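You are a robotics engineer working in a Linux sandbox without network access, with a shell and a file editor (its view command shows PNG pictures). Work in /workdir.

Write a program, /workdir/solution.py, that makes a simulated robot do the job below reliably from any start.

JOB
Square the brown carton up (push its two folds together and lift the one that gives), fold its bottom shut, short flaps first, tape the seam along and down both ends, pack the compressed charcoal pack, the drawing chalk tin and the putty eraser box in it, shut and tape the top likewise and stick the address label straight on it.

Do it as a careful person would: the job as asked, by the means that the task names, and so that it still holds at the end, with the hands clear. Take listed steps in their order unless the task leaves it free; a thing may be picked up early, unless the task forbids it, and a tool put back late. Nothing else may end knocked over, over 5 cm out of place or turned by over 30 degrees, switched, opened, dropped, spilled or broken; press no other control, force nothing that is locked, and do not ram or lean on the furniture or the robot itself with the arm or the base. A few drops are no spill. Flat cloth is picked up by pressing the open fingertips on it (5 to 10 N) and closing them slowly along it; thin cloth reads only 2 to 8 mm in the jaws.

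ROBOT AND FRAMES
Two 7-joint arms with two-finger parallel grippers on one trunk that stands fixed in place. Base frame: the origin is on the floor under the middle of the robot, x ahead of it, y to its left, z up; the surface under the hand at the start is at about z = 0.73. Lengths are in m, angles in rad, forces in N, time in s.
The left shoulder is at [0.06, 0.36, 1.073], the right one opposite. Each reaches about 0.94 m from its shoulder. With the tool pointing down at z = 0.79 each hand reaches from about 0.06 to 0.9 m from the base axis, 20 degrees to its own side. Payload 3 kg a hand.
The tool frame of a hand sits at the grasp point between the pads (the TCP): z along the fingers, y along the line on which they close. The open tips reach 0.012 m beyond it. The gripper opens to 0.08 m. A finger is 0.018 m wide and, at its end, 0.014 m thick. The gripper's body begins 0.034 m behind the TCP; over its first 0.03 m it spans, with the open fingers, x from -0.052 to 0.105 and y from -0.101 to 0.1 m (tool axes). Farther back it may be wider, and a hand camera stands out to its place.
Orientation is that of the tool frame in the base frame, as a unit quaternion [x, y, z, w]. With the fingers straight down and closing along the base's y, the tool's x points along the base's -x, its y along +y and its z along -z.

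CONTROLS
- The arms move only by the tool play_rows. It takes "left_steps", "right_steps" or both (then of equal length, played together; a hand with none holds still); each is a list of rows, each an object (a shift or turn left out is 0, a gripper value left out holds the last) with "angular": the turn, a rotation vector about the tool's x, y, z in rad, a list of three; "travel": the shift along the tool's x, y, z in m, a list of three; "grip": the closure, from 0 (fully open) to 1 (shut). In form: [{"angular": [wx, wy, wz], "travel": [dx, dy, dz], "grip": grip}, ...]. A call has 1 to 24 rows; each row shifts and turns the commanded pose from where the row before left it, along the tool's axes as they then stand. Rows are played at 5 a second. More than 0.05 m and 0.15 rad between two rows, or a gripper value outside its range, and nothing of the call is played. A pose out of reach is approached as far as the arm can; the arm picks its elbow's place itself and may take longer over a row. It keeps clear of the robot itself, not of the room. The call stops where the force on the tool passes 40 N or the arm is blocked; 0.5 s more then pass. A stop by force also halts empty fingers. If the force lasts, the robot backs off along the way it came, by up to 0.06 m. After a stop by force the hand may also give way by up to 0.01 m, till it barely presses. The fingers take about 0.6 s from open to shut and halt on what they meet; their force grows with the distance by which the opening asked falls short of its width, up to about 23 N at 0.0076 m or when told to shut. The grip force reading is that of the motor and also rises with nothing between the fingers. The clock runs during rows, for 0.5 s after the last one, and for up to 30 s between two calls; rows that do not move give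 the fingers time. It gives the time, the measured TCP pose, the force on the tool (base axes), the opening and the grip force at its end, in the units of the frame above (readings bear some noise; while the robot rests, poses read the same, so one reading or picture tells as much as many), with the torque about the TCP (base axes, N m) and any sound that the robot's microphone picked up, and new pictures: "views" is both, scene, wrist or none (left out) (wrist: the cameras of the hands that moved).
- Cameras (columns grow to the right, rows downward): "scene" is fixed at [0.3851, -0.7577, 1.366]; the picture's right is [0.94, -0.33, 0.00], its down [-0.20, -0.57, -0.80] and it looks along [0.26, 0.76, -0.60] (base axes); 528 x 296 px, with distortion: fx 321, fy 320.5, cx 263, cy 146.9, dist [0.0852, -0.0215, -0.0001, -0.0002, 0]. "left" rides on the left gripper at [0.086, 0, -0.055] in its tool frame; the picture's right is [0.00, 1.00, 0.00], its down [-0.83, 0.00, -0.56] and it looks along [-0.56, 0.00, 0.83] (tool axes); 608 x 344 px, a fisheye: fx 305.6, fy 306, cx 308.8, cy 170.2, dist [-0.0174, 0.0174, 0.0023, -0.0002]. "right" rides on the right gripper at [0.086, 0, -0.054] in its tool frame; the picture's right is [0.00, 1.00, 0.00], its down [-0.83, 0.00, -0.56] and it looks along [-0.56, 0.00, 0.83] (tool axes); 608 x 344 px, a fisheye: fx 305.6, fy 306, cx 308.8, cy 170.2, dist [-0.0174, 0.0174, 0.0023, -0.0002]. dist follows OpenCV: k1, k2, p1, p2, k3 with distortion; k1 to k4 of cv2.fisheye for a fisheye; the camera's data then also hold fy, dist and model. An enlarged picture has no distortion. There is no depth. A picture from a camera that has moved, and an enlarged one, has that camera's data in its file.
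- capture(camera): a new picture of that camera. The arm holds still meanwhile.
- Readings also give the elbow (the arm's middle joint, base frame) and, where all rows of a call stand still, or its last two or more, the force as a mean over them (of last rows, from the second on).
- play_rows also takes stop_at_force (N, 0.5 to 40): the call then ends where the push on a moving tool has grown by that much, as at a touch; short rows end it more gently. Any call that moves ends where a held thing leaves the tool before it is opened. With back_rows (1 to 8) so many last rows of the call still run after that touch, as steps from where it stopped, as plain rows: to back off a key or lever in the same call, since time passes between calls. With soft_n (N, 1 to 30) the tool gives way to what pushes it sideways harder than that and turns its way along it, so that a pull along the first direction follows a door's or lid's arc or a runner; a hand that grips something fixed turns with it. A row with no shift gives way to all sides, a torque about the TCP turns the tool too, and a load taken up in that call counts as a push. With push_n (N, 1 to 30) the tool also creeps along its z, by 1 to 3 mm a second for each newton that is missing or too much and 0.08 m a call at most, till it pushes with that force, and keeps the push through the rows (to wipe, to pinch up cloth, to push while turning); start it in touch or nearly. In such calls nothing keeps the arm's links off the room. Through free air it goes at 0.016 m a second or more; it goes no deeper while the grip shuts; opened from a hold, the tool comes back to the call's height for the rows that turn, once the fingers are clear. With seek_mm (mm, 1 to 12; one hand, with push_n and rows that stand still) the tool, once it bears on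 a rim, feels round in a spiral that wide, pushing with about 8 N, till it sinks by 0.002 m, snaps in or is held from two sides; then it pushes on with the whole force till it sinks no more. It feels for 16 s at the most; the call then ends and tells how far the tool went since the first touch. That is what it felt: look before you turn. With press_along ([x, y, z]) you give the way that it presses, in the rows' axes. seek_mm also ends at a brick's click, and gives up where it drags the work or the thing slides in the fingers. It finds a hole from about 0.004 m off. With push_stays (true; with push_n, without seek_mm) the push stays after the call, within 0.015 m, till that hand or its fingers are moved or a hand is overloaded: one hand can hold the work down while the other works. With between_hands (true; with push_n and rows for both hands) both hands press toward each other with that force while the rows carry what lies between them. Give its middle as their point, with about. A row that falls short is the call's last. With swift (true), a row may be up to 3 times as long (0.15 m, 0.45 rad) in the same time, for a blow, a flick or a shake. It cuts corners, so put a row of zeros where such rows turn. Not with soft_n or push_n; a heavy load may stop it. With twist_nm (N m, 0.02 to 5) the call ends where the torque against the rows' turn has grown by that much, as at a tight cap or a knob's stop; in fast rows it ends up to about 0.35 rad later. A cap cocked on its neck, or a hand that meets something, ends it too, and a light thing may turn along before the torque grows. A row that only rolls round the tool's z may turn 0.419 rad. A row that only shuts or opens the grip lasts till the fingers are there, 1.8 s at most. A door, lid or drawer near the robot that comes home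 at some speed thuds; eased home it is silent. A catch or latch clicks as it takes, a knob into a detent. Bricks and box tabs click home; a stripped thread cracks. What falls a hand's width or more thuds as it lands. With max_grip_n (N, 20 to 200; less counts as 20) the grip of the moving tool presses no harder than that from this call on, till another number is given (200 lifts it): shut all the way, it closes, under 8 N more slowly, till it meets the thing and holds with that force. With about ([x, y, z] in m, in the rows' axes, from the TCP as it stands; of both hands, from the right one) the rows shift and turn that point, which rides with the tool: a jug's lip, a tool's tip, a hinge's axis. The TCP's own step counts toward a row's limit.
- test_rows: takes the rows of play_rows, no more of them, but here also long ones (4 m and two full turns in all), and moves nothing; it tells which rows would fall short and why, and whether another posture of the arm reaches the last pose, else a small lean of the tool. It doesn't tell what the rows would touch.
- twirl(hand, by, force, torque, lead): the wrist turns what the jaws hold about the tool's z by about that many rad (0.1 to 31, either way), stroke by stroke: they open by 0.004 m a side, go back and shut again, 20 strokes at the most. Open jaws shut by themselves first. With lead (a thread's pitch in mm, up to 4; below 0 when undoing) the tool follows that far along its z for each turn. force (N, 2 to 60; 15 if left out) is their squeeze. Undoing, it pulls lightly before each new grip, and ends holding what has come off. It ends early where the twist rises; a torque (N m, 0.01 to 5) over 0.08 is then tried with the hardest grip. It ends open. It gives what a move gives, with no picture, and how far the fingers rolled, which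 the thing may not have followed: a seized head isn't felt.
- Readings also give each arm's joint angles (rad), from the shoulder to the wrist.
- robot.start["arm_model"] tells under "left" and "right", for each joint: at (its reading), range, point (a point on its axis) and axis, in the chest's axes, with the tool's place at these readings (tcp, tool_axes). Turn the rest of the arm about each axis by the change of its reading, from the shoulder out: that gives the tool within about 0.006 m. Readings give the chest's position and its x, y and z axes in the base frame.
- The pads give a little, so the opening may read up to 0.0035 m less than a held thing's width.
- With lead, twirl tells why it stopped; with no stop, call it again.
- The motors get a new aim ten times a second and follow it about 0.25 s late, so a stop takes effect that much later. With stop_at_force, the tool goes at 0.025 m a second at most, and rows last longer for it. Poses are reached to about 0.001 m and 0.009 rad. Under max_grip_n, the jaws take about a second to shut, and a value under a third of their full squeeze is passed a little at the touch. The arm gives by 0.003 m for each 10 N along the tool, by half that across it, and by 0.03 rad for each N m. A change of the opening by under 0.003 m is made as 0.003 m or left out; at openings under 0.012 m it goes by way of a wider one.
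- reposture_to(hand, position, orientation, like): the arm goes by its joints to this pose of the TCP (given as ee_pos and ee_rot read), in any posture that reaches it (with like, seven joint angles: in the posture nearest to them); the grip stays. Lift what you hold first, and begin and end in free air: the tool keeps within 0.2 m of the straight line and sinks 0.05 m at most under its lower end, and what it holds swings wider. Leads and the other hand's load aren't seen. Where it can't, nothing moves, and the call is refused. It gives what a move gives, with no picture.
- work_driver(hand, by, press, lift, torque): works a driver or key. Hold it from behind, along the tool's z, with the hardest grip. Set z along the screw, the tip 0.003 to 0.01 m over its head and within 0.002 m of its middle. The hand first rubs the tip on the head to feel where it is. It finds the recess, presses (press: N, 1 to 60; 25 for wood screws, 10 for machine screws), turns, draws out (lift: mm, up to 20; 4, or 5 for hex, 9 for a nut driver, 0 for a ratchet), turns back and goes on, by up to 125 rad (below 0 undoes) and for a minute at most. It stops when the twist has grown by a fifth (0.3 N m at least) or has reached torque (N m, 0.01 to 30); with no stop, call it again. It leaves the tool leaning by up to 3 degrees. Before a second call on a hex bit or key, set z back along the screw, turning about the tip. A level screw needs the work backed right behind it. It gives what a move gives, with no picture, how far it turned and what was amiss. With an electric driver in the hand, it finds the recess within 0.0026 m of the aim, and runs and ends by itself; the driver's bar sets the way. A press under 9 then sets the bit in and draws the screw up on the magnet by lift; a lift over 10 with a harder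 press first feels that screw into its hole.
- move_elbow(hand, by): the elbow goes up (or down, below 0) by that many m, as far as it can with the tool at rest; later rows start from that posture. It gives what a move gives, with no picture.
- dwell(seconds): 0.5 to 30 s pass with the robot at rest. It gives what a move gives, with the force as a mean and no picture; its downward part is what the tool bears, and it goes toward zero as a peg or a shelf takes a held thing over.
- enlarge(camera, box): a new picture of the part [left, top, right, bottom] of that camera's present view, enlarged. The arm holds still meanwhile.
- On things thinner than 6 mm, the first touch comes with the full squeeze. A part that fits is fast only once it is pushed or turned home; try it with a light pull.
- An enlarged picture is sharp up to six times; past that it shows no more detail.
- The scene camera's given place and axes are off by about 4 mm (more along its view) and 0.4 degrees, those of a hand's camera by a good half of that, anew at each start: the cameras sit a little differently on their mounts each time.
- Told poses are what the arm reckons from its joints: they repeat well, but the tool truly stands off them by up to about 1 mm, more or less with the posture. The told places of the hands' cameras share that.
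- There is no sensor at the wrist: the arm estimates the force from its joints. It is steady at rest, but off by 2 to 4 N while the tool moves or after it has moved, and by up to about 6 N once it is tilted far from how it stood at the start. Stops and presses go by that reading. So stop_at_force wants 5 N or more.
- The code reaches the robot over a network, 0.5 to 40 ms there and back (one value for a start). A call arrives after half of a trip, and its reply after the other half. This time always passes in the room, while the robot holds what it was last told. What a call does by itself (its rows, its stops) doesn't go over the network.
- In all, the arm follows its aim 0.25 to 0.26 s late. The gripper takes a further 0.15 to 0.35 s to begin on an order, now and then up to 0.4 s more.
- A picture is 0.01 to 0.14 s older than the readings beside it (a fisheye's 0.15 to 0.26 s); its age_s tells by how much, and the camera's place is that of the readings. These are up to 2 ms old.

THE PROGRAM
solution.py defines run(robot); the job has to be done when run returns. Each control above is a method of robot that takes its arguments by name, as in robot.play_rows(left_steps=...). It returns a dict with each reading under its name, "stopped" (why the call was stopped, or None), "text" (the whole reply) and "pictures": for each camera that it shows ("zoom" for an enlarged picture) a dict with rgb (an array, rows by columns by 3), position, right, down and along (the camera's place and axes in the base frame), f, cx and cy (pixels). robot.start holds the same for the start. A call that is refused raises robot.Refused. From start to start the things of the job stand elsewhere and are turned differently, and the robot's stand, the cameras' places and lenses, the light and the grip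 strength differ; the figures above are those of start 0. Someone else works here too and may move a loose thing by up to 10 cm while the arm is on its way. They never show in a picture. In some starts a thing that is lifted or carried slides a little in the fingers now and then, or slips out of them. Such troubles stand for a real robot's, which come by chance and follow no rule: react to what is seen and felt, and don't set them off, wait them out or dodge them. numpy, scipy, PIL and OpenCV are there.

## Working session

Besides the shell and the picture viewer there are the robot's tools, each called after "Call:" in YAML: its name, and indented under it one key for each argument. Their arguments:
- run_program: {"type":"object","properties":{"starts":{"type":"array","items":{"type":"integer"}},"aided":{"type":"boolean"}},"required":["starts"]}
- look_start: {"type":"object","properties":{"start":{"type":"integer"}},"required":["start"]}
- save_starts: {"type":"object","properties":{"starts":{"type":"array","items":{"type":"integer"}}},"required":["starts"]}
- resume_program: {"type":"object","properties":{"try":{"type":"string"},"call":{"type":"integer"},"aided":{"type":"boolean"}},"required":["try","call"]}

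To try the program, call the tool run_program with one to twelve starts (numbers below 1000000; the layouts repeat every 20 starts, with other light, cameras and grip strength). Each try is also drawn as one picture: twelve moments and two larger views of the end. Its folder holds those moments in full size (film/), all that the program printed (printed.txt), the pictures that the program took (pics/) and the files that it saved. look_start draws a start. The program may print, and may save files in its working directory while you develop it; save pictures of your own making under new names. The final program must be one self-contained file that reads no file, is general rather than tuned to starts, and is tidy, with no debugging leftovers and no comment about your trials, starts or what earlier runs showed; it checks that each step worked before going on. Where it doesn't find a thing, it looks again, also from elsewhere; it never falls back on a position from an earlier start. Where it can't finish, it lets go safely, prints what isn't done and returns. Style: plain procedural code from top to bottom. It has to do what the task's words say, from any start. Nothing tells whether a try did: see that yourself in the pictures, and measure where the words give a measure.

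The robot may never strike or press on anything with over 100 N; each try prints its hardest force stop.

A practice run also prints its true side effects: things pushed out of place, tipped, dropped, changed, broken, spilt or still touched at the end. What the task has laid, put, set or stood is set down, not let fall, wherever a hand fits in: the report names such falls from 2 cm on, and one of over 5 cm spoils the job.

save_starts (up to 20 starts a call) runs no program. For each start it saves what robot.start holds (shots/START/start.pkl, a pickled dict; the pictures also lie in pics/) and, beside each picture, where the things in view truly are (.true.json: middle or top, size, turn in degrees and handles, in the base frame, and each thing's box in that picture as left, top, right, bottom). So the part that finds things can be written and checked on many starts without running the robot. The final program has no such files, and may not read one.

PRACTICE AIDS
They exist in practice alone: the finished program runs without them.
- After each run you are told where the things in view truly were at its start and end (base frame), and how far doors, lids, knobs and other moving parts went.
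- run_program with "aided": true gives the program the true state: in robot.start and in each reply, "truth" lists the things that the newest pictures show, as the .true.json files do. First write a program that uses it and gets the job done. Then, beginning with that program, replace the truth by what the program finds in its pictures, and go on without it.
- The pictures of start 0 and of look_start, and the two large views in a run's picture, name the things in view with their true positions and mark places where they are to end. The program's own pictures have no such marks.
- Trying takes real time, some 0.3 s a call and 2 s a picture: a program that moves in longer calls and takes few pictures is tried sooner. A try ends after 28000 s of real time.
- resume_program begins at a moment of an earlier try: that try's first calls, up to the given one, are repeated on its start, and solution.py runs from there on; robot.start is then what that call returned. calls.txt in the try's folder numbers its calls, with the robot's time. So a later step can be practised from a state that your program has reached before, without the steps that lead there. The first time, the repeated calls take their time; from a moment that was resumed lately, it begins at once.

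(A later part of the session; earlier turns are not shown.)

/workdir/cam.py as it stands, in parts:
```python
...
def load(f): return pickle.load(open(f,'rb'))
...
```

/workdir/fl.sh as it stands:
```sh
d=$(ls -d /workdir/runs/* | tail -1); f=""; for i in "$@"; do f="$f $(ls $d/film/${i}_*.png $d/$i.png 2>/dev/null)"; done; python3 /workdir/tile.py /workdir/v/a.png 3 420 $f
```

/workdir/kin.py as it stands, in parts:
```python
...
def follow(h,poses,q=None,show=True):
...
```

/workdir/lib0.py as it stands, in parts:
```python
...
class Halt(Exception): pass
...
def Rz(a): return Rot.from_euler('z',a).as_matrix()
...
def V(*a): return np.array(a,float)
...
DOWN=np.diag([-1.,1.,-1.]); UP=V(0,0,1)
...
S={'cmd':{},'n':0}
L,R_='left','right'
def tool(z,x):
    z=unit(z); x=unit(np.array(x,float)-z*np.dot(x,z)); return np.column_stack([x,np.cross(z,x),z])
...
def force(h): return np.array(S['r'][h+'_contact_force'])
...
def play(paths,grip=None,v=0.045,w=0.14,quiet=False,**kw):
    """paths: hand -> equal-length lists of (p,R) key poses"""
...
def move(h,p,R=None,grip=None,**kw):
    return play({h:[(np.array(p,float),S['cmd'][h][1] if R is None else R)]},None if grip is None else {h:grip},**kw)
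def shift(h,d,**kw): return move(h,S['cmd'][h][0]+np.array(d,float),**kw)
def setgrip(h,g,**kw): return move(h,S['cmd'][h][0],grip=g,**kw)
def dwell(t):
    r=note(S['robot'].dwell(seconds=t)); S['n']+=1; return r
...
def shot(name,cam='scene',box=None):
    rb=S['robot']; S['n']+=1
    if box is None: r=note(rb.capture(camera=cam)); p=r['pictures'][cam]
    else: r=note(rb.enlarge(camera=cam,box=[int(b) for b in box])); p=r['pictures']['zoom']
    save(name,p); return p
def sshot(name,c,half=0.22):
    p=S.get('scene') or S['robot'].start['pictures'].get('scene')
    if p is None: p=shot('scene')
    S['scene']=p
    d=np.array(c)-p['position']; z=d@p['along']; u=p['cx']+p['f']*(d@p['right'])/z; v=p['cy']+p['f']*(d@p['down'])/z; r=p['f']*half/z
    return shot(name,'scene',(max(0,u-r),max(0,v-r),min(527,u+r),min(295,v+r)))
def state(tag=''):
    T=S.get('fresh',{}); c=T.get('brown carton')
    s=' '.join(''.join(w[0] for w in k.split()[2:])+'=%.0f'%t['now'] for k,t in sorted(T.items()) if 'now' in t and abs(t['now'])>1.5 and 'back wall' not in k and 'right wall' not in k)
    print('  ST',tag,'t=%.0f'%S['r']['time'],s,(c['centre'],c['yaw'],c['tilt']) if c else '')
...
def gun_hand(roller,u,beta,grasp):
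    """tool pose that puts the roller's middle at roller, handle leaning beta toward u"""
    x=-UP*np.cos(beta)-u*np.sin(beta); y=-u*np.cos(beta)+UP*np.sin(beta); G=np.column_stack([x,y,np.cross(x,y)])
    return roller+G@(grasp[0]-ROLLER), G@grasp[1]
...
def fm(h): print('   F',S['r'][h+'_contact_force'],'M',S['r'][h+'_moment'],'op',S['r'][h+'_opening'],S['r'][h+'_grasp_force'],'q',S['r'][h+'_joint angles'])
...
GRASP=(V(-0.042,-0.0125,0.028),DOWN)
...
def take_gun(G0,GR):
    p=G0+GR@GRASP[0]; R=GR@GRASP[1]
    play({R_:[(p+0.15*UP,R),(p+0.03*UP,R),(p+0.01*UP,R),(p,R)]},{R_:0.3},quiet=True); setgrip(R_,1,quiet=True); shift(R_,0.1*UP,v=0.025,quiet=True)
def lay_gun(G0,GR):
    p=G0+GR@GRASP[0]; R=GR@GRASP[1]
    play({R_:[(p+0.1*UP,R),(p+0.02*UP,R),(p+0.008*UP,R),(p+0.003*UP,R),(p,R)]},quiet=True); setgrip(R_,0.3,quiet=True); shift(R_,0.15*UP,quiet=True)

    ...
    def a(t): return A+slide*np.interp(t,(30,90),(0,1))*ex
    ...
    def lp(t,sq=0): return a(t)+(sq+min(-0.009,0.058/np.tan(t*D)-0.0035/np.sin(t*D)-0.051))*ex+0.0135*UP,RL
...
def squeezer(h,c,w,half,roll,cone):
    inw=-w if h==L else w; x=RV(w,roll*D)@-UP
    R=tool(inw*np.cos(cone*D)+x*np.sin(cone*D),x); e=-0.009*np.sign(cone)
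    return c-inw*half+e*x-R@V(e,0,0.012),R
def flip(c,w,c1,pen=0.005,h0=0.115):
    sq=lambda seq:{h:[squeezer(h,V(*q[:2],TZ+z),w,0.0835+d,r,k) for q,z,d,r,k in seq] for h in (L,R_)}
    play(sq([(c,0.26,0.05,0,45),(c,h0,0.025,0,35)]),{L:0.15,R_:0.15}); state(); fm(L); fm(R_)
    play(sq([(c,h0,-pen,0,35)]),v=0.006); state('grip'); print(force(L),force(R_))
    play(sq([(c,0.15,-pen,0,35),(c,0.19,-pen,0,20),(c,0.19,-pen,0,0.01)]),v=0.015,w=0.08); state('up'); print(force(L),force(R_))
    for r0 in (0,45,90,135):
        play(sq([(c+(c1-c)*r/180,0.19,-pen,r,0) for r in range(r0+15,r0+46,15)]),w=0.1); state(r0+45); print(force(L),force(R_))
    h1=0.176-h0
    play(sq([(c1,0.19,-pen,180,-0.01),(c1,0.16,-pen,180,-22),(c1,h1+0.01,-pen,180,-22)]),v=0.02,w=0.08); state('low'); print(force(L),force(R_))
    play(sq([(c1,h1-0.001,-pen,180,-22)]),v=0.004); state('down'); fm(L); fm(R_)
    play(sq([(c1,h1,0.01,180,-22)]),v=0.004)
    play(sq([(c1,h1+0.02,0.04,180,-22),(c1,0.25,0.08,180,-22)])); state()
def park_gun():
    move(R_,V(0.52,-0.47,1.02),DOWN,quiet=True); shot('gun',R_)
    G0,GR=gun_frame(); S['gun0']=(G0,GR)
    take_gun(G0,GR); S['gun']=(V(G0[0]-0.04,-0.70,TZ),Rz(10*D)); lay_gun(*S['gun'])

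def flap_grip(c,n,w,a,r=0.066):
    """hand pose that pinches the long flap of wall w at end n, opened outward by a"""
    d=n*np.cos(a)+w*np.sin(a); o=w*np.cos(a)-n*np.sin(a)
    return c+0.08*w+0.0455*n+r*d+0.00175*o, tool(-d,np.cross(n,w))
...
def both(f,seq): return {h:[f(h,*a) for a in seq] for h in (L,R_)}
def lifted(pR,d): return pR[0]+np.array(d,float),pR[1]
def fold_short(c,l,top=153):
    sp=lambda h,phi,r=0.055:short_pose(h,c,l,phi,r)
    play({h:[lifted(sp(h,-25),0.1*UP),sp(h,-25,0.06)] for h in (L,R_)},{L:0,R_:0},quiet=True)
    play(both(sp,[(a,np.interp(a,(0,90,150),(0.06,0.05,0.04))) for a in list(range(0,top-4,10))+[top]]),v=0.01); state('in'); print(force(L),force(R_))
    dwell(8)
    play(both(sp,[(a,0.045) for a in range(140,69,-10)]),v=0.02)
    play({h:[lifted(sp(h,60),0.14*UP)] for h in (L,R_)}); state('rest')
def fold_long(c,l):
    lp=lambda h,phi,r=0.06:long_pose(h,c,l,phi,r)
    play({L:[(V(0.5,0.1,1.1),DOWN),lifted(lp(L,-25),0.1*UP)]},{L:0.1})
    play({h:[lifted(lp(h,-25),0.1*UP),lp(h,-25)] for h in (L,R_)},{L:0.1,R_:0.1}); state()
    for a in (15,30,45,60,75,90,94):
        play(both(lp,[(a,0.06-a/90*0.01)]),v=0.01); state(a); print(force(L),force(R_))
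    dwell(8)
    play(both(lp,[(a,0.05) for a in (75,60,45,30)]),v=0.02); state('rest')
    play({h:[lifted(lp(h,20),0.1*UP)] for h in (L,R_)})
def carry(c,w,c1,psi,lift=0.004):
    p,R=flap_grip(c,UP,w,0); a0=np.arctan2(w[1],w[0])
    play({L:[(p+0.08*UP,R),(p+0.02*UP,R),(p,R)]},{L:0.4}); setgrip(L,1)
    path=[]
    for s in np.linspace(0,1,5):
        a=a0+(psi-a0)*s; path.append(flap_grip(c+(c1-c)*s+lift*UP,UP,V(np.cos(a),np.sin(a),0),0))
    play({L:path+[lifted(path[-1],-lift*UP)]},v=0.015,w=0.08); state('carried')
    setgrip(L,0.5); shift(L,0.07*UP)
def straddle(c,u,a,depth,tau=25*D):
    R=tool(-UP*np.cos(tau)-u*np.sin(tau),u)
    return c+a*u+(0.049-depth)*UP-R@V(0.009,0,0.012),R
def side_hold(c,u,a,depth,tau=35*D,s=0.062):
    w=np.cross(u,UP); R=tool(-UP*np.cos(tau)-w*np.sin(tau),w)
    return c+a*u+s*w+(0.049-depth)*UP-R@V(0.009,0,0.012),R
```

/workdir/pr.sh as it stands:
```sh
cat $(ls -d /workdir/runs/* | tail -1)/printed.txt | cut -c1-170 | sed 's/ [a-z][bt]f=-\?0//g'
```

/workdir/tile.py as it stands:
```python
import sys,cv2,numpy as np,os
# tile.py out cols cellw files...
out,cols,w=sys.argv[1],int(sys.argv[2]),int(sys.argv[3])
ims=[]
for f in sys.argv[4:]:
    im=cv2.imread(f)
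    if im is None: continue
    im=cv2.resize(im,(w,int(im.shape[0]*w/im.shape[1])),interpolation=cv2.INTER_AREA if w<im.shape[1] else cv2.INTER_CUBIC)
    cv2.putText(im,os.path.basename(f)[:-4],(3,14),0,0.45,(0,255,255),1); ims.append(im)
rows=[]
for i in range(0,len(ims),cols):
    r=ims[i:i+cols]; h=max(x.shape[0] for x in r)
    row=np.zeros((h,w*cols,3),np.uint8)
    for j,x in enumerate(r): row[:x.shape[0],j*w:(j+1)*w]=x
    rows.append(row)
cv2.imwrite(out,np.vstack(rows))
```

```bash
cd /workdir; tail -3 runs/046_start14/calls.txt; python3 - <<'E'
import json,glob,numpy as np
for s in range(20):
    T={}
    for f in sorted(glob.glob(f'shots/{s}/pics/*.true.json')):
        t=json.load(open(f)); t=t['things'] if isinstance(t,dict) else t
        T.update({a['name']:a for a in t})
    o=''
    for k in ('order board','compressed charcoal pack','drawing chalk tin','putty eraser box','address label','brown carton','red tape gun'):
        t=T.get(k)
        o+=' %s(%.2f %.2f %4.0f)'%(k.split()[-1][:3],*t['centre'][:2],t['yaw']) if t else ' '+'-'*19
    print('%2d'%s,o)
E
```

```text
125 241.9 s play_rows
126 242.0 s capture
127 242.0 s enlarge
 0  boa(0.57 0.15  -89) pac(0.61 0.18  -89) tin(0.52 0.19  -89) box(0.53 0.08    1) lab(0.72 0.11 -103) car(0.59 -0.13  -59) -------------------
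 1  boa(0.55 0.23  -99) pac(0.60 0.25  -99) tin(0.52 0.28  -99) box(0.51 0.16   -9) lab(0.74 0.13  -60) car(0.59 -0.05  -89) gun(0.61 -0.41    8)
 2  boa(0.65 0.16   88) pac(0.61 0.13   88) tin(0.70 0.11   88) box(0.69 0.23  178) lab(0.82 0.12  -85) car(0.70 -0.08  -92) -------------------
 3  boa(0.51 0.11  -88) pac(0.55 0.14  -88) tin(0.46 0.16  -88) box(0.47 0.04    2) lab(0.66 0.12 -104) car(0.54 -0.17  -82) -------------------
 4  ------------------- pac(0.57 0.22  -84) tin(0.48 0.23  -84) box(0.50 0.12    6) lab(0.69 0.22  -95) car(0.54 -0.07  -95) -------------------
 5  boa(0.61 0.16   92) pac(0.57 0.13   92) tin(0.66 0.12   92) box(0.64 0.23 -178) lab(0.78 0.11 -120) car(0.68 -0.13 -107) -------------------
 6  boa(0.55 0.11   84) pac(0.50 0.09   84) tin(0.59 0.06   84) box(0.59 0.18  174) lab(0.72 0.11  -96) car(0.56 -0.22  -10) -------------------
 7  boa(0.51 0.10  -90) pac(0.55 0.13  -90) tin(0.46 0.14  -90) box(0.47 0.03    0) lab(0.66 0.09  -90) car(0.54 -0.15  -90) -------------------
 8  boa(0.61 0.09  -95) pac(0.65 0.12  -95) tin(0.56 0.14  -95) box(0.57 0.03   -5) lab(0.78 0.03 -104) car(0.64 -0.15  -90) -------------------
 9  ------------------- pac(0.60 0.22  -84) tin(0.51 0.23  -84) box(0.53 0.12    6) lab(0.73 0.22  -63) car(0.59 -0.06  -90) -------------------
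10  boa(0.55 0.11  -89) pac(0.60 0.14  -89) tin(0.51 0.16  -89) box(0.52 0.04    1) lab(0.73 0.12  -81) car(0.59 -0.13  -82) -------------------
11  boa(0.54 0.11  -89) pac(0.59 0.14  -89) tin(0.50 0.15  -89) box(0.51 0.04    1) lab(0.70 0.03  -86) car(0.59 -0.15  -90) gun(0.66 -0.53   23)
12  boa(0.51 0.10  -88) pac(0.55 0.13  -88) tin(0.46 0.14  -88) box(0.47 0.03    2) lab(0.66 0.07  -87) car(0.54 -0.16  -90) -------------------
13  boa(0.50 0.15  -83) pac(0.54 0.18  -83) tin(0.45 0.19  -83) box(0.48 0.07    7) lab(0.68 0.14  -97) car(0.54 -0.11  -78) -------------------
14  boa(0.58 0.24  -90) pac(0.63 0.27  -90) tin(0.54 0.28  -90) box(0.55 0.17    0) lab(0.76 0.14  -90) car(0.64 -0.10  -90) -------------------
15  boa(0.60 0.11  -79) pac(0.64 0.15  -79) tin(0.55 0.15  -79) box(0.58 0.04   11) lab(0.77 0.08  -80) car(0.64 -0.18  -75) gun(0.68 -0.52    4)
16  boa(0.60 0.10  -87) pac(0.65 0.13  -87) tin(0.56 0.14  -87) box(0.57 0.03    3) lab(0.77 0.11 -105) car(0.64 -0.19  -70) -------------------
17  ------------------- pac(0.55 0.18  -90) tin(0.46 0.20  -90) box(0.47 0.08    0) lab(0.66 0.14  -90) car(0.54 -0.10  -90) -------------------
18  boa(0.54 0.21  -92) pac(0.58 0.24  -92) tin(0.49 0.26  -92) box(0.50 0.14   -2) lab(0.73 0.14  -98) car(0.63 -0.11  -91) -------------------
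19  boa(0.60 0.21  -93) pac(0.65 0.24  -93) tin(0.56 0.26  -93) box(0.56 0.14   -3) lab(0.76 0.18  -85) car(0.65 -0.05  -98) -------------------
```

View /workdir/runs/046_start14/film.png

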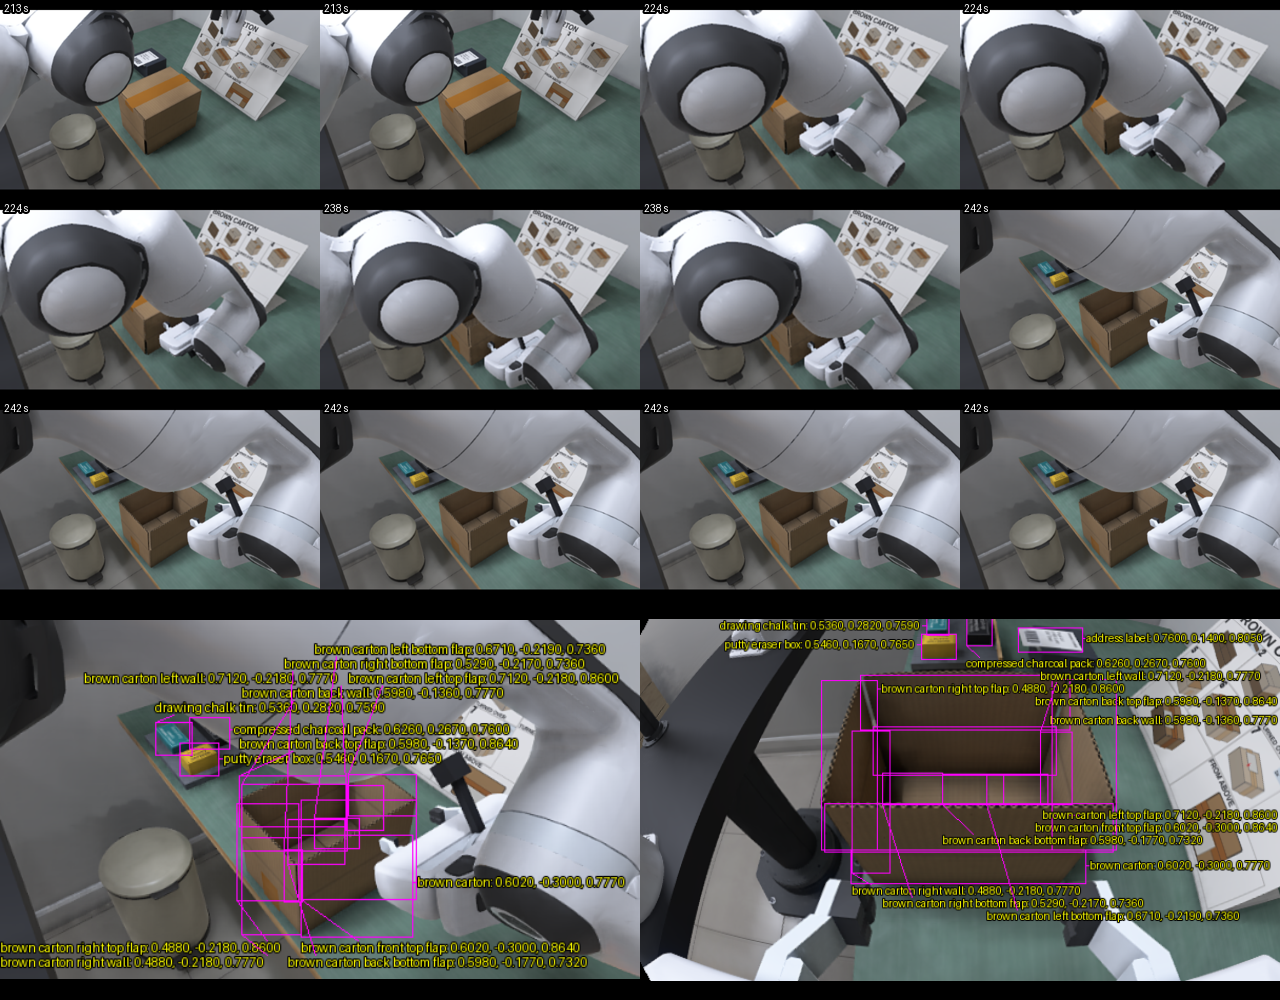

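```bash
cd /workdir; python3 - <<'E'
s=open('lib0.py').read()
i=s.index('def flip('); j=s.index('def park_gun')
e=open('e1.py').read(); f=e[:e.index('def job')]
s=s[:i]+f+s[j:]
s+='''def splay_pose(h,c,l,a,r=0.06,tau=20*D):
    e=np.cross(UP,l)*(1 if h==L else -1)
    R=tool(-UP*np.cos(tau)-e*np.sin(tau),e)
    return c+0.08*e+0.0455*UP+r*(UP*np.cos(a*D)+e*np.sin(a*D))-R@V(0.009,0,0.012),R
def splay(c,l,top=85):
    sp=lambda h,a,r=0.06:splay_pose(h,c,l,a,r)
    play({h:[lifted(sp(h,-18),0.06*UP),sp(h,-18,0.066)] for h in (L,R_)},{L:0.1,R_:0.1}); state()
    for seq in ((0,15,30),(45,60,75,top)):
        play(both(sp,[(a,) for a in seq]),v=0.015); state(); print(force(L),force(R_))
    dwell(6)
    play(both(sp,[(a,) for a in (70,55,40,25)]),v=0.02)
    play({h:[lifted(sp(h,25),0.08*UP)] for h in (L,R_)}); state('splayed')
def pack(name,c,l,floor,tau,depth=0.013,off=-0.003,fall=0.0):
    t=S['T'][name]; a=t['yaw']*D; x=V(np.cos(a),np.sin(a),0)
    if x@V(-1,-1,0)<0: x=-x
    top=t['centre'][2]+t['size'][2]/2; hgt=t['size'][2]
    att=lambda x:tool(-UP*np.cos(tau)+x*np.sin(tau),x)
    R=att(x); p=V(*t['centre'][:2],top-depth)-R@V(0,0,0.012)+0.009*np.sin(tau)*0*UP
    q=p-V(*t['centre'][:2],top-hgt)
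    g=1-(t['size'][1]+0.022)/0.08
    play({L:[(V(*p[:2],1.0),R),(p+0.03*UP,R),(p+0.01*UP,R),(p,R)]},{L:max(g,0)}); setgrip(L,1); fm(L)
    play({L:[(p+0.03*UP,R)]},v=0.015); move(L,V(*p[:2],0.98)); dwell(0.5); fm(L)
    x1=-np.cross(UP,l); R1=att(x1); p1=V(*c[:2],floor+fall)+R1@R.T@q+off*x1
    play({L:[(V(*p1[:2],0.98),R1),(p1+0.08*UP,R1)]}); state(); fm(L)
    for d in (0.05,0.03,0.015,0.005,0):
        move(L,p1+d*UP,v=0.008); state(d); print(force(L))
    sshot('in_'+name.split()[-1],c+0.05*UP)
    setgrip(L,max(g+0.08,0)); move(L,p1+0.08*UP,v=0.015); move(L,V(*p1[:2],0.98)); state(); print(S['T'][name])
'''
open('lib0.py','w').write(s)
E
cat > e1.py <<'E'
def job():
    S['hush']=1
    c=V(0.6,-0.218,0.777); l=V(1,0,0)
    play({R_:[(V(0.6,-0.4,1.05),tool(V(0,0.5,-1),V(0,-1,0)))],L:[(V(0.6,-0.05,1.05),tool(V(0,-0.5,-1),V(0,1,0)))]})
E
python3 - <<'E'
import kin,numpy as np
exec(open('/workdir/lib0.py').read())
for h in (L,R_): kin.M[h]['range'][3][0]=0.5
c=V(0.6,-0.218,0.777); l=V(1,0,0)
qs={L:[-0.052, 1.143, 0.75, 1.634, 1.435, 0.653, 0.478],R_:[-0.094, 0.827, -0.199, 1.885, 1.342, 1.604, 0.387]}
for h in (L,R_):
    e=V(0,1,0)*(1 if h==L else -1)
    kin.follow(h,[squeezer(h,V(0.6,-0.22,0.98),V(0,1,0),0.16,180,-22),(V(0.6,-0.218,1.05)+0.2*e,tool(-UP-0.4*e,-e)),(V(0.6,-0.218,1.05)+0.2*e,tool(-UP-0.4*e,V(-1,0,0))),lifted(splay_pose(h,c,l,-18),0.06*UP),splay_pose(h,c,l,0),splay_pose(h,c,l,85)],np.array(qs[h]))
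E
```

```text
l [ 0.6  -0.05  0.99] err 0.000 marg 1.07 [-0.08  0.48  0.62  1.96  1.42  0.77  0.87] wrist [0.53 0.13 1.12] elb [0.27 0.33 1.32]
l [ 0.6  -0.02  1.05] err 0.000 marg 0.26 [ 0.81  0.27 -0.28  1.84  0.52  0.91  1.81] wrist [0.51 0.08 1.23] elb [0.19 0.26 1.36]
l [ 0.6  -0.02  1.05] err 0.000 marg 1.19 [ 0.65  0.26 -0.11  1.84  0.46  0.89  0.28] wrist [0.52 0.08 1.23] elb [0.19 0.27 1.36]
l [ 0.6  -0.16  0.95] err 0.000 marg 1.03 [ 0.61  0.64  0.15  1.53  0.25  0.76 -1.02] wrist [ 0.53 -0.05  1.13] elb [0.26 0.21 1.28]
l [ 0.6  -0.14  0.9 ] err 0.000 marg 1.04 [ 0.59  0.68  0.15  1.61  0.29  0.65 -1.09] wrist [ 0.52 -0.03  1.08] elb [0.27 0.2  1.27]
l [ 0.6  -0.08  0.84] err 0.000 marg 1.04 [ 0.51  0.68  0.16  1.77  0.37  0.52 -1.24] wrist [0.52 0.01 1.03] elb [0.28 0.22 1.27]
r [ 0.6  -0.39  0.99] err 0.000 marg 1.06 [-0.2   0.38 -0.22  1.97  1.08  1.61  0.69] wrist [ 0.54 -0.56  1.13] elb [ 0.25 -0.42  1.34]
r [ 0.6  -0.42  1.05] err 0.000 marg 0.92 [-0.07  0.05 -0.16  2.06  0.42  1.15  1.15] wrist [ 0.52 -0.46  1.26] elb [ 0.16 -0.38  1.38]
r [ 0.6  -0.42  1.05] err 0.000 marg 0.98 [-0.2   0.05 -0.02  2.06  0.41  1.15 -0.41] wrist [ 0.52 -0.46  1.26] elb [ 0.16 -0.38  1.38]
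r [ 0.6  -0.28  0.95] err 0.000 marg 0.82 [-0.08  0.15  0.16  2.22  0.46  0.8  -1.82] wrist [ 0.51 -0.33  1.16] elb [ 0.19 -0.36  1.37]
r [ 0.6  -0.29  0.9 ] err 0.000 marg 0.80 [-0.09  0.26  0.15  2.24  0.5   0.69 -1.91] wrist [ 0.52 -0.34  1.1 ] elb [ 0.22 -0.36  1.36]
r [ 0.6  -0.35  0.84] err 0.000 marg 0.82 [-0.17  0.38  0.12  2.22  0.53  0.63 -2.07] wrist [ 0.52 -0.38  1.05] elb [ 0.25 -0.38  1.34]
```

```bash
cd /workdir; cat > e1.py <<'E'
def job():
    S['hush']=1
    c=V(0.6,-0.218,0.777); l=V(1,0,0)
    play({R_:[(V(0.6,-0.42,1.05),tool(V(0,0.4,-1),V(-1,0,0)))],L:[(V(0.6,-0.02,1.05),tool(V(0,-0.4,-1),V(-1,0,0)))]})
    splay(c,l)
    play({R_:[(V(0.55,-0.42,1.05),DOWN),(V(0.22,-0.55,1.0),DOWN)],L:[(V(0.55,0.05,1.05),DOWN),(V(0.62,0.2,1.0),DOWN)]})
    shot('items',L); sshot('splayed',c+0.05*UP); state()
    pack('compressed charcoal pack',c,l,0.737,15*D,fall=0.004)
    pack('drawing chalk tin',c,l,0.761,15*D)
    pack('putty eraser box',c,l,0.783,10*D)
    sshot('packed',c+0.05*UP)
E
cat lib0.py e1.py > solution.py
```

```text
(no output)
```

Call:
resume_program:
  try: "046_start14"
  call: 125
  aided: true

```text
start 14: the program ran to its end; ended at 335 s after 57 calls; force stops 0; side effects: none; picture: runs/047_start14/film.png
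truly, at the start (base frame, m): brown carton middle [0.643, -0.105, 0.732], turned -90.0 degrees; compressed charcoal pack middle [0.626, 0.267, 0.76], turned -90.0 degrees; brown carton inside top [0.603, -0.105, 0.813], turned -90.0 degrees; drawing chalk tin middle [0.536, 0.282, 0.759], turned -90.0 degrees; putty eraser box middle [0.546, 0.167, 0.765], turned 0.0 degrees; address label middle [0.76, 0.14, 0.805], turned -90.0 degrees; order board middle [0.581, 0.237, 0.746], turned -90.0 degrees; brown carton front bottom flap middle [0.557, -0.105, 0.732], turned to 0.0 degrees (shut 90.0, open 0.0); brown carton left bottom flap middle [0.561, -0.075, 0.738], turned to 0.0 degrees (shut 90.0, open 0.0); brown carton left wall middle [0.643, -0.075, 0.738], turned to 2.0 degrees (shut 90.0, open 0.0); brown carton back bottom flap middle [0.557, -0.265, 0.741], turned to 0.0 degrees (shut 90.0, open 0.0); brown carton back wall middle [0.643, -0.265, 0.741], turned to 178.0 degrees (shut 90.0, open 0.0); brown carton right bottom flap middle [0.561, -0.295, 0.735], turned to -0.0 degrees (shut 90.0, open 0.0); brown carton right wall middle [0.643, -0.295, 0.735], turned to 2.0 degrees (shut 90.0, open 0.0); brown carton left top flap middle [0.725, -0.075, 0.738], turned to 0.0 degrees (shut 90.0, open 0.0); brown carton front top flap middle [0.729, -0.105, 0.732], turned to 0.0 degrees (shut 90.0, open 0.0)
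truly, at the end (base frame, m): brown carton middle [0.601, -0.3, 0.777], turned -180.0 degrees; compressed charcoal pack middle [0.6, -0.215, 0.746], turned -90.0 degrees; drawing chalk tin middle [0.6, -0.216, 0.769], turned -90.0 degrees; putty eraser box middle [0.6, -0.216, 0.797], turned 90.0 degrees; address label middle [0.76, 0.14, 0.805], turned -90.0 degrees; brown carton left top flap middle [0.711, -0.218, 0.86], turned to 0.0 degrees (shut 90.0, open 0.0); brown carton right top flap middle [0.488, -0.218, 0.86], turned to -0.0 degrees (shut 90.0, open 0.0); brown carton back top flap middle [0.598, -0.106, 0.85], turned to -48.9 degrees (shut 90.0, open 0.0); brown carton front top flap middle [0.601, -0.331, 0.85], turned to -48.9 degrees (shut 90.0, open 0.0); brown carton back wall middle [0.598, -0.136, 0.777], turned to 91.4 degrees (shut 90.0, open 0.0); brown carton left wall middle [0.711, -0.218, 0.777], turned to 88.6 degrees (shut 90.0, open 0.0); brown carton right wall middle [0.488, -0.218, 0.777], turned to 88.6 degrees (shut 90.0, open 0.0); brown carton back bottom flap middle [0.598, -0.177, 0.732], turned to 90.1 degrees (shut 90.0, open 0.0); brown carton front bottom flap middle [0.601, -0.259, 0.732], turned to 90.2 degrees (shut 90.0, open 0.0); brown carton left bottom flap middle [0.671, -0.219, 0.736], turned to 89.9 degrees (shut 90.0, open 0.0); brown carton right bottom flap middle [0.528, -0.217, 0.736], turned to 89.9 degrees (shut 90.0, open 0.0)
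truly, parts that move: brown carton front bottom flap turns from 90 (shut) to 0 (open) degrees: 0 at the start, 0 to 90.3 on the way, 90.2 at the end; brown carton left bottom flap turns from 90 (shut) to 0 (open) degrees: 0 at the start, 0 to 90 on the way, 89.9 at the end; brown carton left wall turns from 90 (shut) to 0 (open) degrees: 2 at the start, 2 to 88.6 on the way, 88.6 at the end; brown carton back bottom flap turns from 90 (shut) to 0 (open) degrees: 0 at the start, 0 to 90.3 on the way, 90.1 at the end; brown carton back wall turns from 90 (shut) to 0 (open) degrees: 178 at the start, 91.4 to 178 on the way, 91.4 at the end; brown carton right bottom flap turns from 90 (shut) to 0 (open) degrees: -0 at the start, -0 to 90 on the way, 89.9 at the end; brown carton right wall turns from 90 (shut) to 0 (open) degrees: 2 at the start, 2 to 88.6 on the way, 88.6 at the end; brown carton left top flap turns from 90 (shut) to 0 (open) degrees: 0 at the start, 0 to 0 on the way, 0 at the end
 0.024], 'yaw': -90.0, 'tilt': 0, 'foot_top_z': [0.734, 0.758]}
   F [0.9, 0.1, 0.9] M [0.05, 0.14, 0.12] op 0.0456 34.1 q [0.778, 0.552, -0.59, 2.33, 1.178, 0.597, 0.757]
   F [0.9, -0.3, 0.5] M [0.15, 0.01, 0.04] op 0.0456 34.9 q [0.979, -0.122, -0.885, 2.429, 0.239, 0.773, 1.496]
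  ST  t=304 bbf=90 btf=-49 fbf=90 ftf=-49 lw=89 rbf=90 ([0.601, -0.3, 0.777], -180.0, 90)
   F [0.6, 0.4, 0.2] M [-0.11, -0.03, 0.08] op 0.0456 35.0 q [1.107, 0.981, -0.476, 1.241, 0.74, 0.897, 1.984]
  ST 0.05 t=305 bbf=90 btf=-49 fbf=90 ftf=-49 lbf=90 rbf=90 ([0.601, -0.3, 0.777], -180.0, 90)
[ 0.7 -1.2  0.6]
  ST 0.03 t=306 bbf=90 btf=-49 fbf=90 lbf=90 lw=89 rbf=90 ([0.601, -0.3, 0.777], -180.0, 90)
[ 1.8 -0.4 -0.3]
  ST 0.015 t=307 bbf=90 btf=-49 fbf=90 lbf=90 lw=89 rbf=90 ([0.601, -0.3, 0.777], -180.0, 90)
[ 1.1 -0.4  0.6]
  ST 0.005 t=308 bbf=90 btf=-49 fbf=90 lbf=90 lw=89 rbf=90 ([0.601, -0.3, 0.777], -180.0, 90)
[ 0.4 -0.3 -0.3]
  ST 0 t=309 bbf=90 btf=-49 fbf=90 lbf=90 lw=89 rbf=90 ([0.601, -0.3, 0.777], -180.0, 90)
[ 0.8 -1.8 -0.8]
  ST  t=313 bbf=90 btf=-49 fbf=90 ftf=-49 lw=89 rbf=90 ([0.601, -0.3, 0.777], -180.0, 90)
{'name': 'drawing chalk tin', 'centre': [0.6, -0.216, 0.769], 'size': [0.095, 0.046, 0.022], 'yaw': -90.0, 'tilt': 0, 'foot_top_z': [0.758, 0.78]}
   F [0.8, 0.4, 0.2] M [-0.12, 0.21, 0.11] op 0.0436 34.9 q [0.831, 0.572, -0.443, 2.149, 0.492, 0.689, 0.014]
   F [1.3, -1.1, -0.3] M [0.14, 0.17, -0.03] op 0.0436 35.1 q [0.927, 0.143, -0.581, 2.128, 0.157, 1.061, 0.255]
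  ST  t=326 bbf=90 btf=-49 fbf=90 ftf=-49 lbf=90 lw=89 ([0.601, -0.3, 0.777], -180.0, 90)
   F [1.7, -0.8, -0.8] M [0.03, 0.23, 0.0] op 0.0436 35.0 q [1.211, 1.035, -0.698, 1.138, 0.808, 1.091, 2.028]
  ST 0.05 t=327 bbf=90 btf=-49 fbf=90 ftf=-49 lbf=90 lw=89 ([0.601, -0.3, 0.777], -180.0, 90)
[ 0.3 -0.4  0.1]
  ST 0.03 t=328 bbf=90 btf=-49 fbf=90 ftf=-49 lbf=90 lw=89 ([0.601, -0.3, 0.777], -180.0, 90)
[ 0.5 -1.5  0.3]
  ST 0.015 t=329 bbf=90 btf=-49 fbf=90 ftf=-49 lbf=90 lw=89 rbf=90 ([0.601, -0.3, 0.777], -180.0, 90)
[ 1.2 -0.3 -0.5]
  ST 0.005 t=330 bbf=90 btf=-49 fbf=90 ftf=-49 lbf=90 lw=89 rbf=90 ([0.601, -0.3, 0.777], -180.0, 90)
[ 1.   0.1 -0.5]
  ST 0 t=331 bbf=90 btf=-49 fbf=90 lbf=90 lw=89 rbf=90 ([0.601, -0.3, 0.777], -180.0, 90)
[ 0.6 -0.7 -0.1]
  ST  t=335 bbf=90 btf=-49 fbf=90 ftf=-49 lbf=90 lw=89 ([0.601, -0.3, 0.777], -180.0, 90)
{'name': 'putty eraser box', 'centre': [0.6, -0.216, 0.797], 'size': [0.066, 0.044, 0.034], 'yaw': 90.0, 'tilt': 0, 'foot_top_z': [0.78, 0.814]}
```

```bash
cd /workdir; sh pr.sh | head -30; sh fl.sh splayed in_pack in_tin in_box packed items
```

```text
  ST  t=250 bbf=90 fbf=90 lbf=90 lw=89 rbf=90 ([0.602, -0.3, 0.777], -180.0, 90)
  ST  t=252 bbf=90 btf=-28 fbf=90 ftf=-27 lbf=90 lw=89 rbf=90 ([0.602, -0.3, 0.777], -180.0, 90)
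[ 1.2 -5.7  3.5] [-1.3  5.1  6.2]
  ST  t=254 bbf=90 btf=-85 fbf=90 ftf=-85 lbf=90 lw=89 rbf=90 ([0.602, -0.3, 0.777], -180.0, 90)
[-0.6 -0.9  5.2] [-0.8  2.3  7.7]
  ST splayed t=263 bbf=90 btf=-49 fbf=90 ftf=-49 lbf=90 lw=89 rbf=90 ([0.601, -0.3, 0.777], -180.0, 90)
  ST  t=268 btf=-49 ([0.601, -0.3, 0.777], -180.0, 90)
   F [3.3, 0.1, 8.4] M [0.18, -0.19, 0.12] op 0.0496 35.1 q [-0.138, 0.606, 0.262, 2.114, 0.276, 0.415, 1.391]
   F [0.9, 0.4, -1.1] M [0.01, -0.06, 0.03] op 0.0496 34.4 q [-0.148, 0.176, 0.255, 2.112, 0.29, 0.848, 1.478]
  ST  t=281 bbf=90 btf=-49 fbf=90 ftf=-49 lbf=90 lw=89 rbf=90 ([0.601, -0.3, 0.777], -180.0, 90)
   F [1.3, 0.4, -1.6] M [-0.02, 0.16, 0.07] op 0.0496 35.0 q [1.061, 0.991, -0.405, 1.239, 0.691, 0.855, 1.995]
  ST 0.05 t=282 bbf=90 btf=-49 fbf=90 lbf=90 lw=89 rbf=90 ([0.601, -0.3, 0.777], -180.0, 90)
[ 0.5  0.1 -0.4]
  ST 0.03 t=283 bbf=90 btf=-49 fbf=90 lbf=90 lw=89 rbf=90 ([0.601, -0.3, 0.777], -180.0, 90)
[ 0.3  0.3 -0.5]
  ST 0.015 t=284 bbf=90 btf=-49 fbf=90 ftf=-49 lbf=90 lw=89 rbf=90 ([0.601, -0.3, 0.777], -180.0, 90)
[ 0.  -1.  -0.2]
  ST 0.005 t=285 bbf=90 btf=-49 fbf=90 ftf=-49 lbf=90 lw=89 rbf=90 ([0.601, -0.3, 0.777], -180.0, 90)
[-0.6 -0.3 -0.2]
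  ST 0 t=286 bbf=90 btf=-49 fbf=90 ftf=-49 lbf=90 lw=89 rbf=90 ([0.601, -0.3, 0.777], -180.0, 90)
[ 0.4 -0.1  0.2]
  ST  t=290 bbf=90 btf=-49 fbf=90 ftf=-49 lw=89 rbf=90 ([0.601, -0.3, 0.777], -180.0, 90)
{'name': 'compressed charcoal pack', 'centre': [0.6, -0.215, 0.746], 'size': [0.13, 0.05, 0.024], 'yaw': -90.0, 'tilt': 0, 'foot_top_z': [0.734, 0.758]}
   F [0.9, 0.1, 0.9] M [0.05, 0.14, 0.12] op 0.0456 34.1 q [0.778, 0.552, -0.59, 2.33, 1.178, 0.597, 0.757]
   F [0.9, -0.3, 0.5] M [0.15, 0.01, 0.04] op 0.0456 34.9 q [0.979, -0.122, -0.885, 2.429, 0.239, 0.773, 1.496]
  ST  t=304 bbf=90 btf=-49 fbf=90 ftf=-49 lw=89 rbf=90 ([0.601, -0.3, 0.777], -180.0, 90)
   F [0.6, 0.4, 0.2] M [-0.11, -0.03, 0.08] op 0.0456 35.0 q [1.107, 0.981, -0.476, 1.241, 0.74, 0.897, 1.984]
  ST 0.05 t=305 bbf=90 btf=-49 fbf=90 ftf=-49 lbf=90 rbf=90 ([0.601, -0.3, 0.777], -180.0, 90)
[ 0.7 -1.2  0.6]
  ST 0.03 t=306 bbf=90 btf=-49 fbf=90 lbf=90 lw=89 rbf=90 ([0.601, -0.3, 0.777], -180.0, 90)
```

View /workdir/v/a.png

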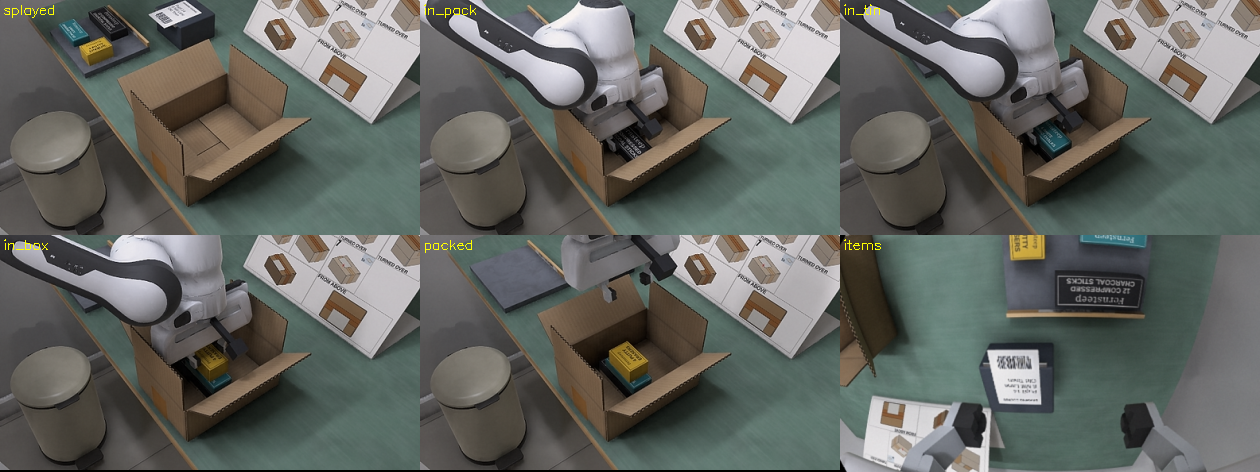

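```bash
cd /workdir; python3 - <<'E'
s=open('lib0.py').read()
i=s.index('def carry('); j=s.index('def straddle')
s=s[:i]+'''def carry(c,w,c1,psi,lift=0.004,a=0):
    p,R=flap_grip(c,UP,w,a); a0=np.arctan2(w[1],w[0])
    play({L:[(p-0.08*R[:,2],R),(p-0.02*R[:,2],R),(p,R)]},{L:0.4}); setgrip(L,1); fm(L)
    path=[]
    for s in np.linspace(0,1,5):
        b=a0+(psi-a0)*s; path.append(flap_grip(c+(c1-c)*s+lift*UP,UP,V(np.cos(b),np.sin(b),0),a))
    play({L:path+[lifted(path[-1],-lift*UP)]},v=0.015,w=0.08); state('carried')
    setgrip(L,0.5); shift(L,-0.07*path[-1][1][:,2])
'''+s[j:]
s+='''def tape(c,u):
    """c: middle of the walls; the shut face is on top"""
    top=c+0.049*UP
    g=lambda a,z,b:gun_hand(top+a*u+z*UP,u,b*D,GRASP)
    take_gun(*S['gun'])
    play({R_:[(V(0.6,-0.5,1.0),S['cmd'][R_][1]),lifted(g(-0.15,0.06,0),V(0,-0.12,0.03)),g(-0.15,0.06,0),g(-0.15,-0.03,0)]}); state('gun')
    play({R_:[g(-0.135,-0.05,0),g(-0.122,-0.05,0)]},v=0.005); fm(R_)
    play({R_:[g(-0.122,0,0),g(-0.1195,0.006,0),g(-0.1135,0.009,0),g(-0.06,0.007,0)]},v=0.01); state('half'); fm(R_)
    shift(L,0.05*UP)
    play({L:[lifted(side_hold(c,u,0,0.005),V(0,0.03,0.05)),lifted(side_hold(c,u,0,0.005),0.02*UP)]}); move(L,*side_hold(c,u,0,0.005),v=0.006); state('side'); fm(L)
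    play({R_:[g(0,0.007,0),g(0.06,0.007,25),g(0.1135,0.008,55),g(0.1195,0.006,55),g(0.122,0,55),g(0.122,-0.05,55)]},v=0.01,w=0.08); state('end'); fm(R_)
    for b in (45,38,30): play({R_:[g(0.122,-0.05,b)]},w=0.04)
    play({R_:[g(0.14,-0.05,30),g(0.17,-0.03,30),g(0.17,0.06,30)]},v=0.02); state('taped')
    shift(L,0.02*UP,v=0.01); shift(L,V(0,0.1,0.1))
    play({R_:[(V(0.5,-0.5,1.0),DOWN)]}); lay_gun(*S['gun'])
'''
open('lib0.py','w').write(s)
E
cat > e1.py <<'E'
def job():
    S['hush']=1
    c=V(0.6,-0.218,0.777); l=V(1,0,0)
    c1=V(0.6,-0.18,0.777); ps=50*D; w1=V(np.cos(ps),np.sin(ps),0); l1=np.cross(w1,UP)
    move(L,V(0.6,0.0,1.0),DOWN)
    carry(c,V(0,1,0),c1,ps,0,49*D)
    play({L:[(V(0.5,0.0,1.05),DOWN)],R_:[(V(0.6,-0.4,1.05),DOWN)]})
    fold_short(c1,l1)
    play({L:[(V(0.55,0.0,1.05),DOWN)],R_:[(V(0.5,-0.45,1.05),DOWN)]})
    sshot('short',c+0.05*UP); state()
    c2=V(0.62,-0.18,0.777)
    carry(c1,w1,c2,90*D,0,49*D)
    sshot('turned',c+0.05*UP); state()
E
cat lib0.py e1.py > solution.py; tail -3 runs/047_start14/calls.txt
```

```text
180 333.9 s play_rows
181 334.9 s play_rows
182 334.9 s enlarge
```

Call:
resume_program:
  try: "047_start14"
  call: 181
  aided: true

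```text
start 14: the program ran to its end; ended at 348 s after 7 calls; force stops 0; side effects: none; picture: runs/048_start14/film.png
truly, at the start (base frame, m): brown carton middle [0.643, -0.105, 0.732], turned -90.0 degrees; compressed charcoal pack middle [0.626, 0.267, 0.76], turned -90.0 degrees; brown carton inside top [0.603, -0.105, 0.813], turned -90.0 degrees; drawing chalk tin middle [0.536, 0.282, 0.759], turned -90.0 degrees; putty eraser box middle [0.546, 0.167, 0.765], turned 0.0 degrees; address label middle [0.76, 0.14, 0.805], turned -90.0 degrees; order board middle [0.581, 0.237, 0.746], turned -90.0 degrees; brown carton front bottom flap middle [0.557, -0.105, 0.732], turned to 0.0 degrees (shut 90.0, open 0.0); brown carton left bottom flap middle [0.561, -0.075, 0.738], turned to 0.0 degrees (shut 90.0, open 0.0); brown carton left wall middle [0.643, -0.075, 0.738], turned to 2.0 degrees (shut 90.0, open 0.0); brown carton back bottom flap middle [0.557, -0.265, 0.741], turned to 0.0 degrees (shut 90.0, open 0.0); brown carton back wall middle [0.643, -0.265, 0.741], turned to 178.0 degrees (shut 90.0, open 0.0); brown carton right bottom flap middle [0.561, -0.295, 0.735], turned to -0.0 degrees (shut 90.0, open 0.0); brown carton right wall middle [0.643, -0.295, 0.735], turned to 2.0 degrees (shut 90.0, open 0.0); brown carton left top flap middle [0.725, -0.075, 0.738], turned to 0.0 degrees (shut 90.0, open 0.0); brown carton front top flap middle [0.729, -0.105, 0.732], turned to 0.0 degrees (shut 90.0, open 0.0)
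truly, at the end (base frame, m): brown carton middle [0.551, -0.244, 0.777], turned 141.0 degrees; compressed charcoal pack middle [0.604, -0.177, 0.746], turned -129.0 degrees; drawing chalk tin middle [0.603, -0.177, 0.769], turned -129.0 degrees; putty eraser box middle [0.604, -0.177, 0.797], turned 51.0 degrees; address label middle [0.76, 0.14, 0.805], turned -90.0 degrees; brown carton back top flap middle [0.672, -0.091, 0.85], turned to -48.9 degrees (shut 90.0, open 0.0); brown carton back wall middle [0.652, -0.115, 0.777], turned to 91.4 degrees (shut 90.0, open 0.0); brown carton left top flap middle [0.688, -0.25, 0.86], turned to 0.0 degrees (shut 90.0, open 0.0); brown carton right top flap middle [0.515, -0.108, 0.86], turned to -0.0 degrees (shut 90.0, open 0.0); brown carton back bottom flap middle [0.626, -0.146, 0.732], turned to 90.0 degrees (shut 90.0, open 0.0); brown carton left wall middle [0.688, -0.25, 0.777], turned to 88.6 degrees (shut 90.0, open 0.0); brown carton right wall middle [0.515, -0.108, 0.777], turned to 88.6 degrees (shut 90.0, open 0.0); brown carton right bottom flap middle [0.547, -0.133, 0.736], turned to 89.9 degrees (shut 90.0, open 0.0); brown carton left bottom flap middle [0.656, -0.225, 0.736], turned to 89.9 degrees (shut 90.0, open 0.0); label feeder middle [0.786, 0.14, 0.767], turned -90.0 degrees; brown carton front top flap middle [0.532, -0.267, 0.85], turned to -48.8 degrees (shut 90.0, open 0.0)
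truly, parts that move: brown carton front bottom flap turns from 90 (shut) to 0 (open) degrees: 0 at the start, 0 to 0 on the way, 0 at the end; brown carton left bottom flap turns from 90 (shut) to 0 (open) degrees: 0 at the start, 0 to 89.9 on the way, 89.9 at the end; brown carton left wall turns from 90 (shut) to 0 (open) degrees: 2 at the start, 2 to 88.6 on the way, 88.6 at the end; brown carton back bottom flap turns from 90 (shut) to 0 (open) degrees: 0 at the start, 0 to 90.1 on the way, 90 at the end; brown carton back wall turns from 90 (shut) to 0 (open) degrees: 178 at the start, 91.4 to 178 on the way, 91.4 at the end; brown carton right bottom flap turns from 90 (shut) to 0 (open) degrees: -0 at the start, -0 to 89.9 on the way, 89.9 at the end; brown carton right wall turns from 90 (shut) to 0 (open) degrees: 2 at the start, 2 to 88.6 on the way, 88.6 at the end; brown carton left top flap turns from 90 (shut) to 0 (open) degrees: 0 at the start, 0 to 0 on the way, 0 at the end
   F [0.2, -0.1, 3.3] M [-0.12, -0.01, -0.01] op 0.0032 35.5 q [0.82, 0.661, -0.258, 1.794, 1.538, 0.798, -0.578]
  ST carried t=346 bbf=90 btf=-49 ftf=-49 rbf=90 ([0.551, -0.244, 0.777], 141.0, 90)
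TEXT ['left hand out of reach, approached as far as the arm can: row 2 (row 2: the arm is stretched; short by 0.022 m and 0.0 rad)']
SHORT [(array([ 0.708 , -0.0509,  0.8961]), [0.417, 1.367, -0.23, 0.424, 1.021, 1.707, -0.407])]
  ST halt t=348 bbf=90 btf=-49 ftf=-49 lbf=90 lw=89 rbf=90 ([0.551, -0.244, 0.777], 141.0, 90)
```

```bash
cd /workdir; python3 - <<'E'
s=open('lib0.py').read()
i=s.index('def carry('); j=s.index('def straddle')
s=s[:i]+'''def carry(c,w,c1,psi,lift=0.004,a=0):
    def grip(c,w):
        p,R=flap_grip(c,UP,-w,a); return p,R@Rz(np.pi)
    p,R=grip(c,w); a0=np.arctan2(w[1],w[0])
    play({R_:[(p-0.08*R[:,2],R),(p-0.02*R[:,2],R),(p,R)]},{R_:0.4}); setgrip(R_,1); fm(R_)
    path=[]
    for s in np.linspace(0,1,5):
        b=a0+(psi-a0)*s; path.append(grip(c+(c1-c)*s+lift*UP,V(np.cos(b),np.sin(b),0)))
    play({R_:path+[lifted(path[-1],-lift*UP)]},v=0.015,w=0.08); state('carried'); fm(R_)
    setgrip(R_,0.5); shift(R_,-0.05*path[-1][1][:,2]); shift(R_,0.1*UP)
'''+s[j:]
s=s.replace('''    play({L:[(V(0.5,0.1,1.1),DOWN),lifted(lp(L,-25),0.1*UP)]},{L:0.1})
    play({h:[lifted(lp(h,-25),0.1*UP),lp(h,-25)] for h in (L,R_)},{L:0.1,R_:0.1}); state()
    for a in (15,30,45,60,75,90,94):''','''    play({L:[(V(0.55,0.0,1.05),DOWN)],R_:[(V(0.55,-0.4,1.05),DOWN)]})
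    play({h:[lifted(lp(h,a0,0.11),0.15*UP),lp(h,a0,0.11),lp(h,a0)] for h in (L,R_)},{L:0.1,R_:0.1}); state()
    for a in list(range(a0+15,91,15))+[94]:''').replace('def fold_long(c,l):','def fold_long(c,l,a0=-30):')
open('lib0.py','w').write(s)
E
cat >> e1.py <<'E'
    fold_long(c2,V(1,0,0),-60)
    play({L:[(V(0.55,0.0,1.05),DOWN)],R_:[(V(0.5,-0.45,1.05),DOWN)]})
    sshot('long',c+0.05*UP); state()
E
cat lib0.py e1.py > solution.py; grep -n "straddle" runs/039_start14/*.py | head; ls runs/039_start14 runs/041_start14
```

```text
254:def straddle(c,u,a,depth,tau=25*D):
268:    play({L:[straddle(c,u,0.06,-0.1),straddle(c,u,0.06,-0.05)]},{L:0})
269:    move(L,*straddle(c,u,0.06,0.002),v=0.01); state('held'); fm(L)
runs/039_start14:
calls.txt
film
film.png
gun.pkl
gun.png
pics
printed.txt
solution.py

runs/041_start14:
calls.txt
film
film.png
l.pkl
l.png
l2.pkl
l2.png
pics
printed.txt
s.pkl
s.png
s25.pkl
s25.png
s55.pkl
s55.png
scene.pkl
scene.png
solution.py
```

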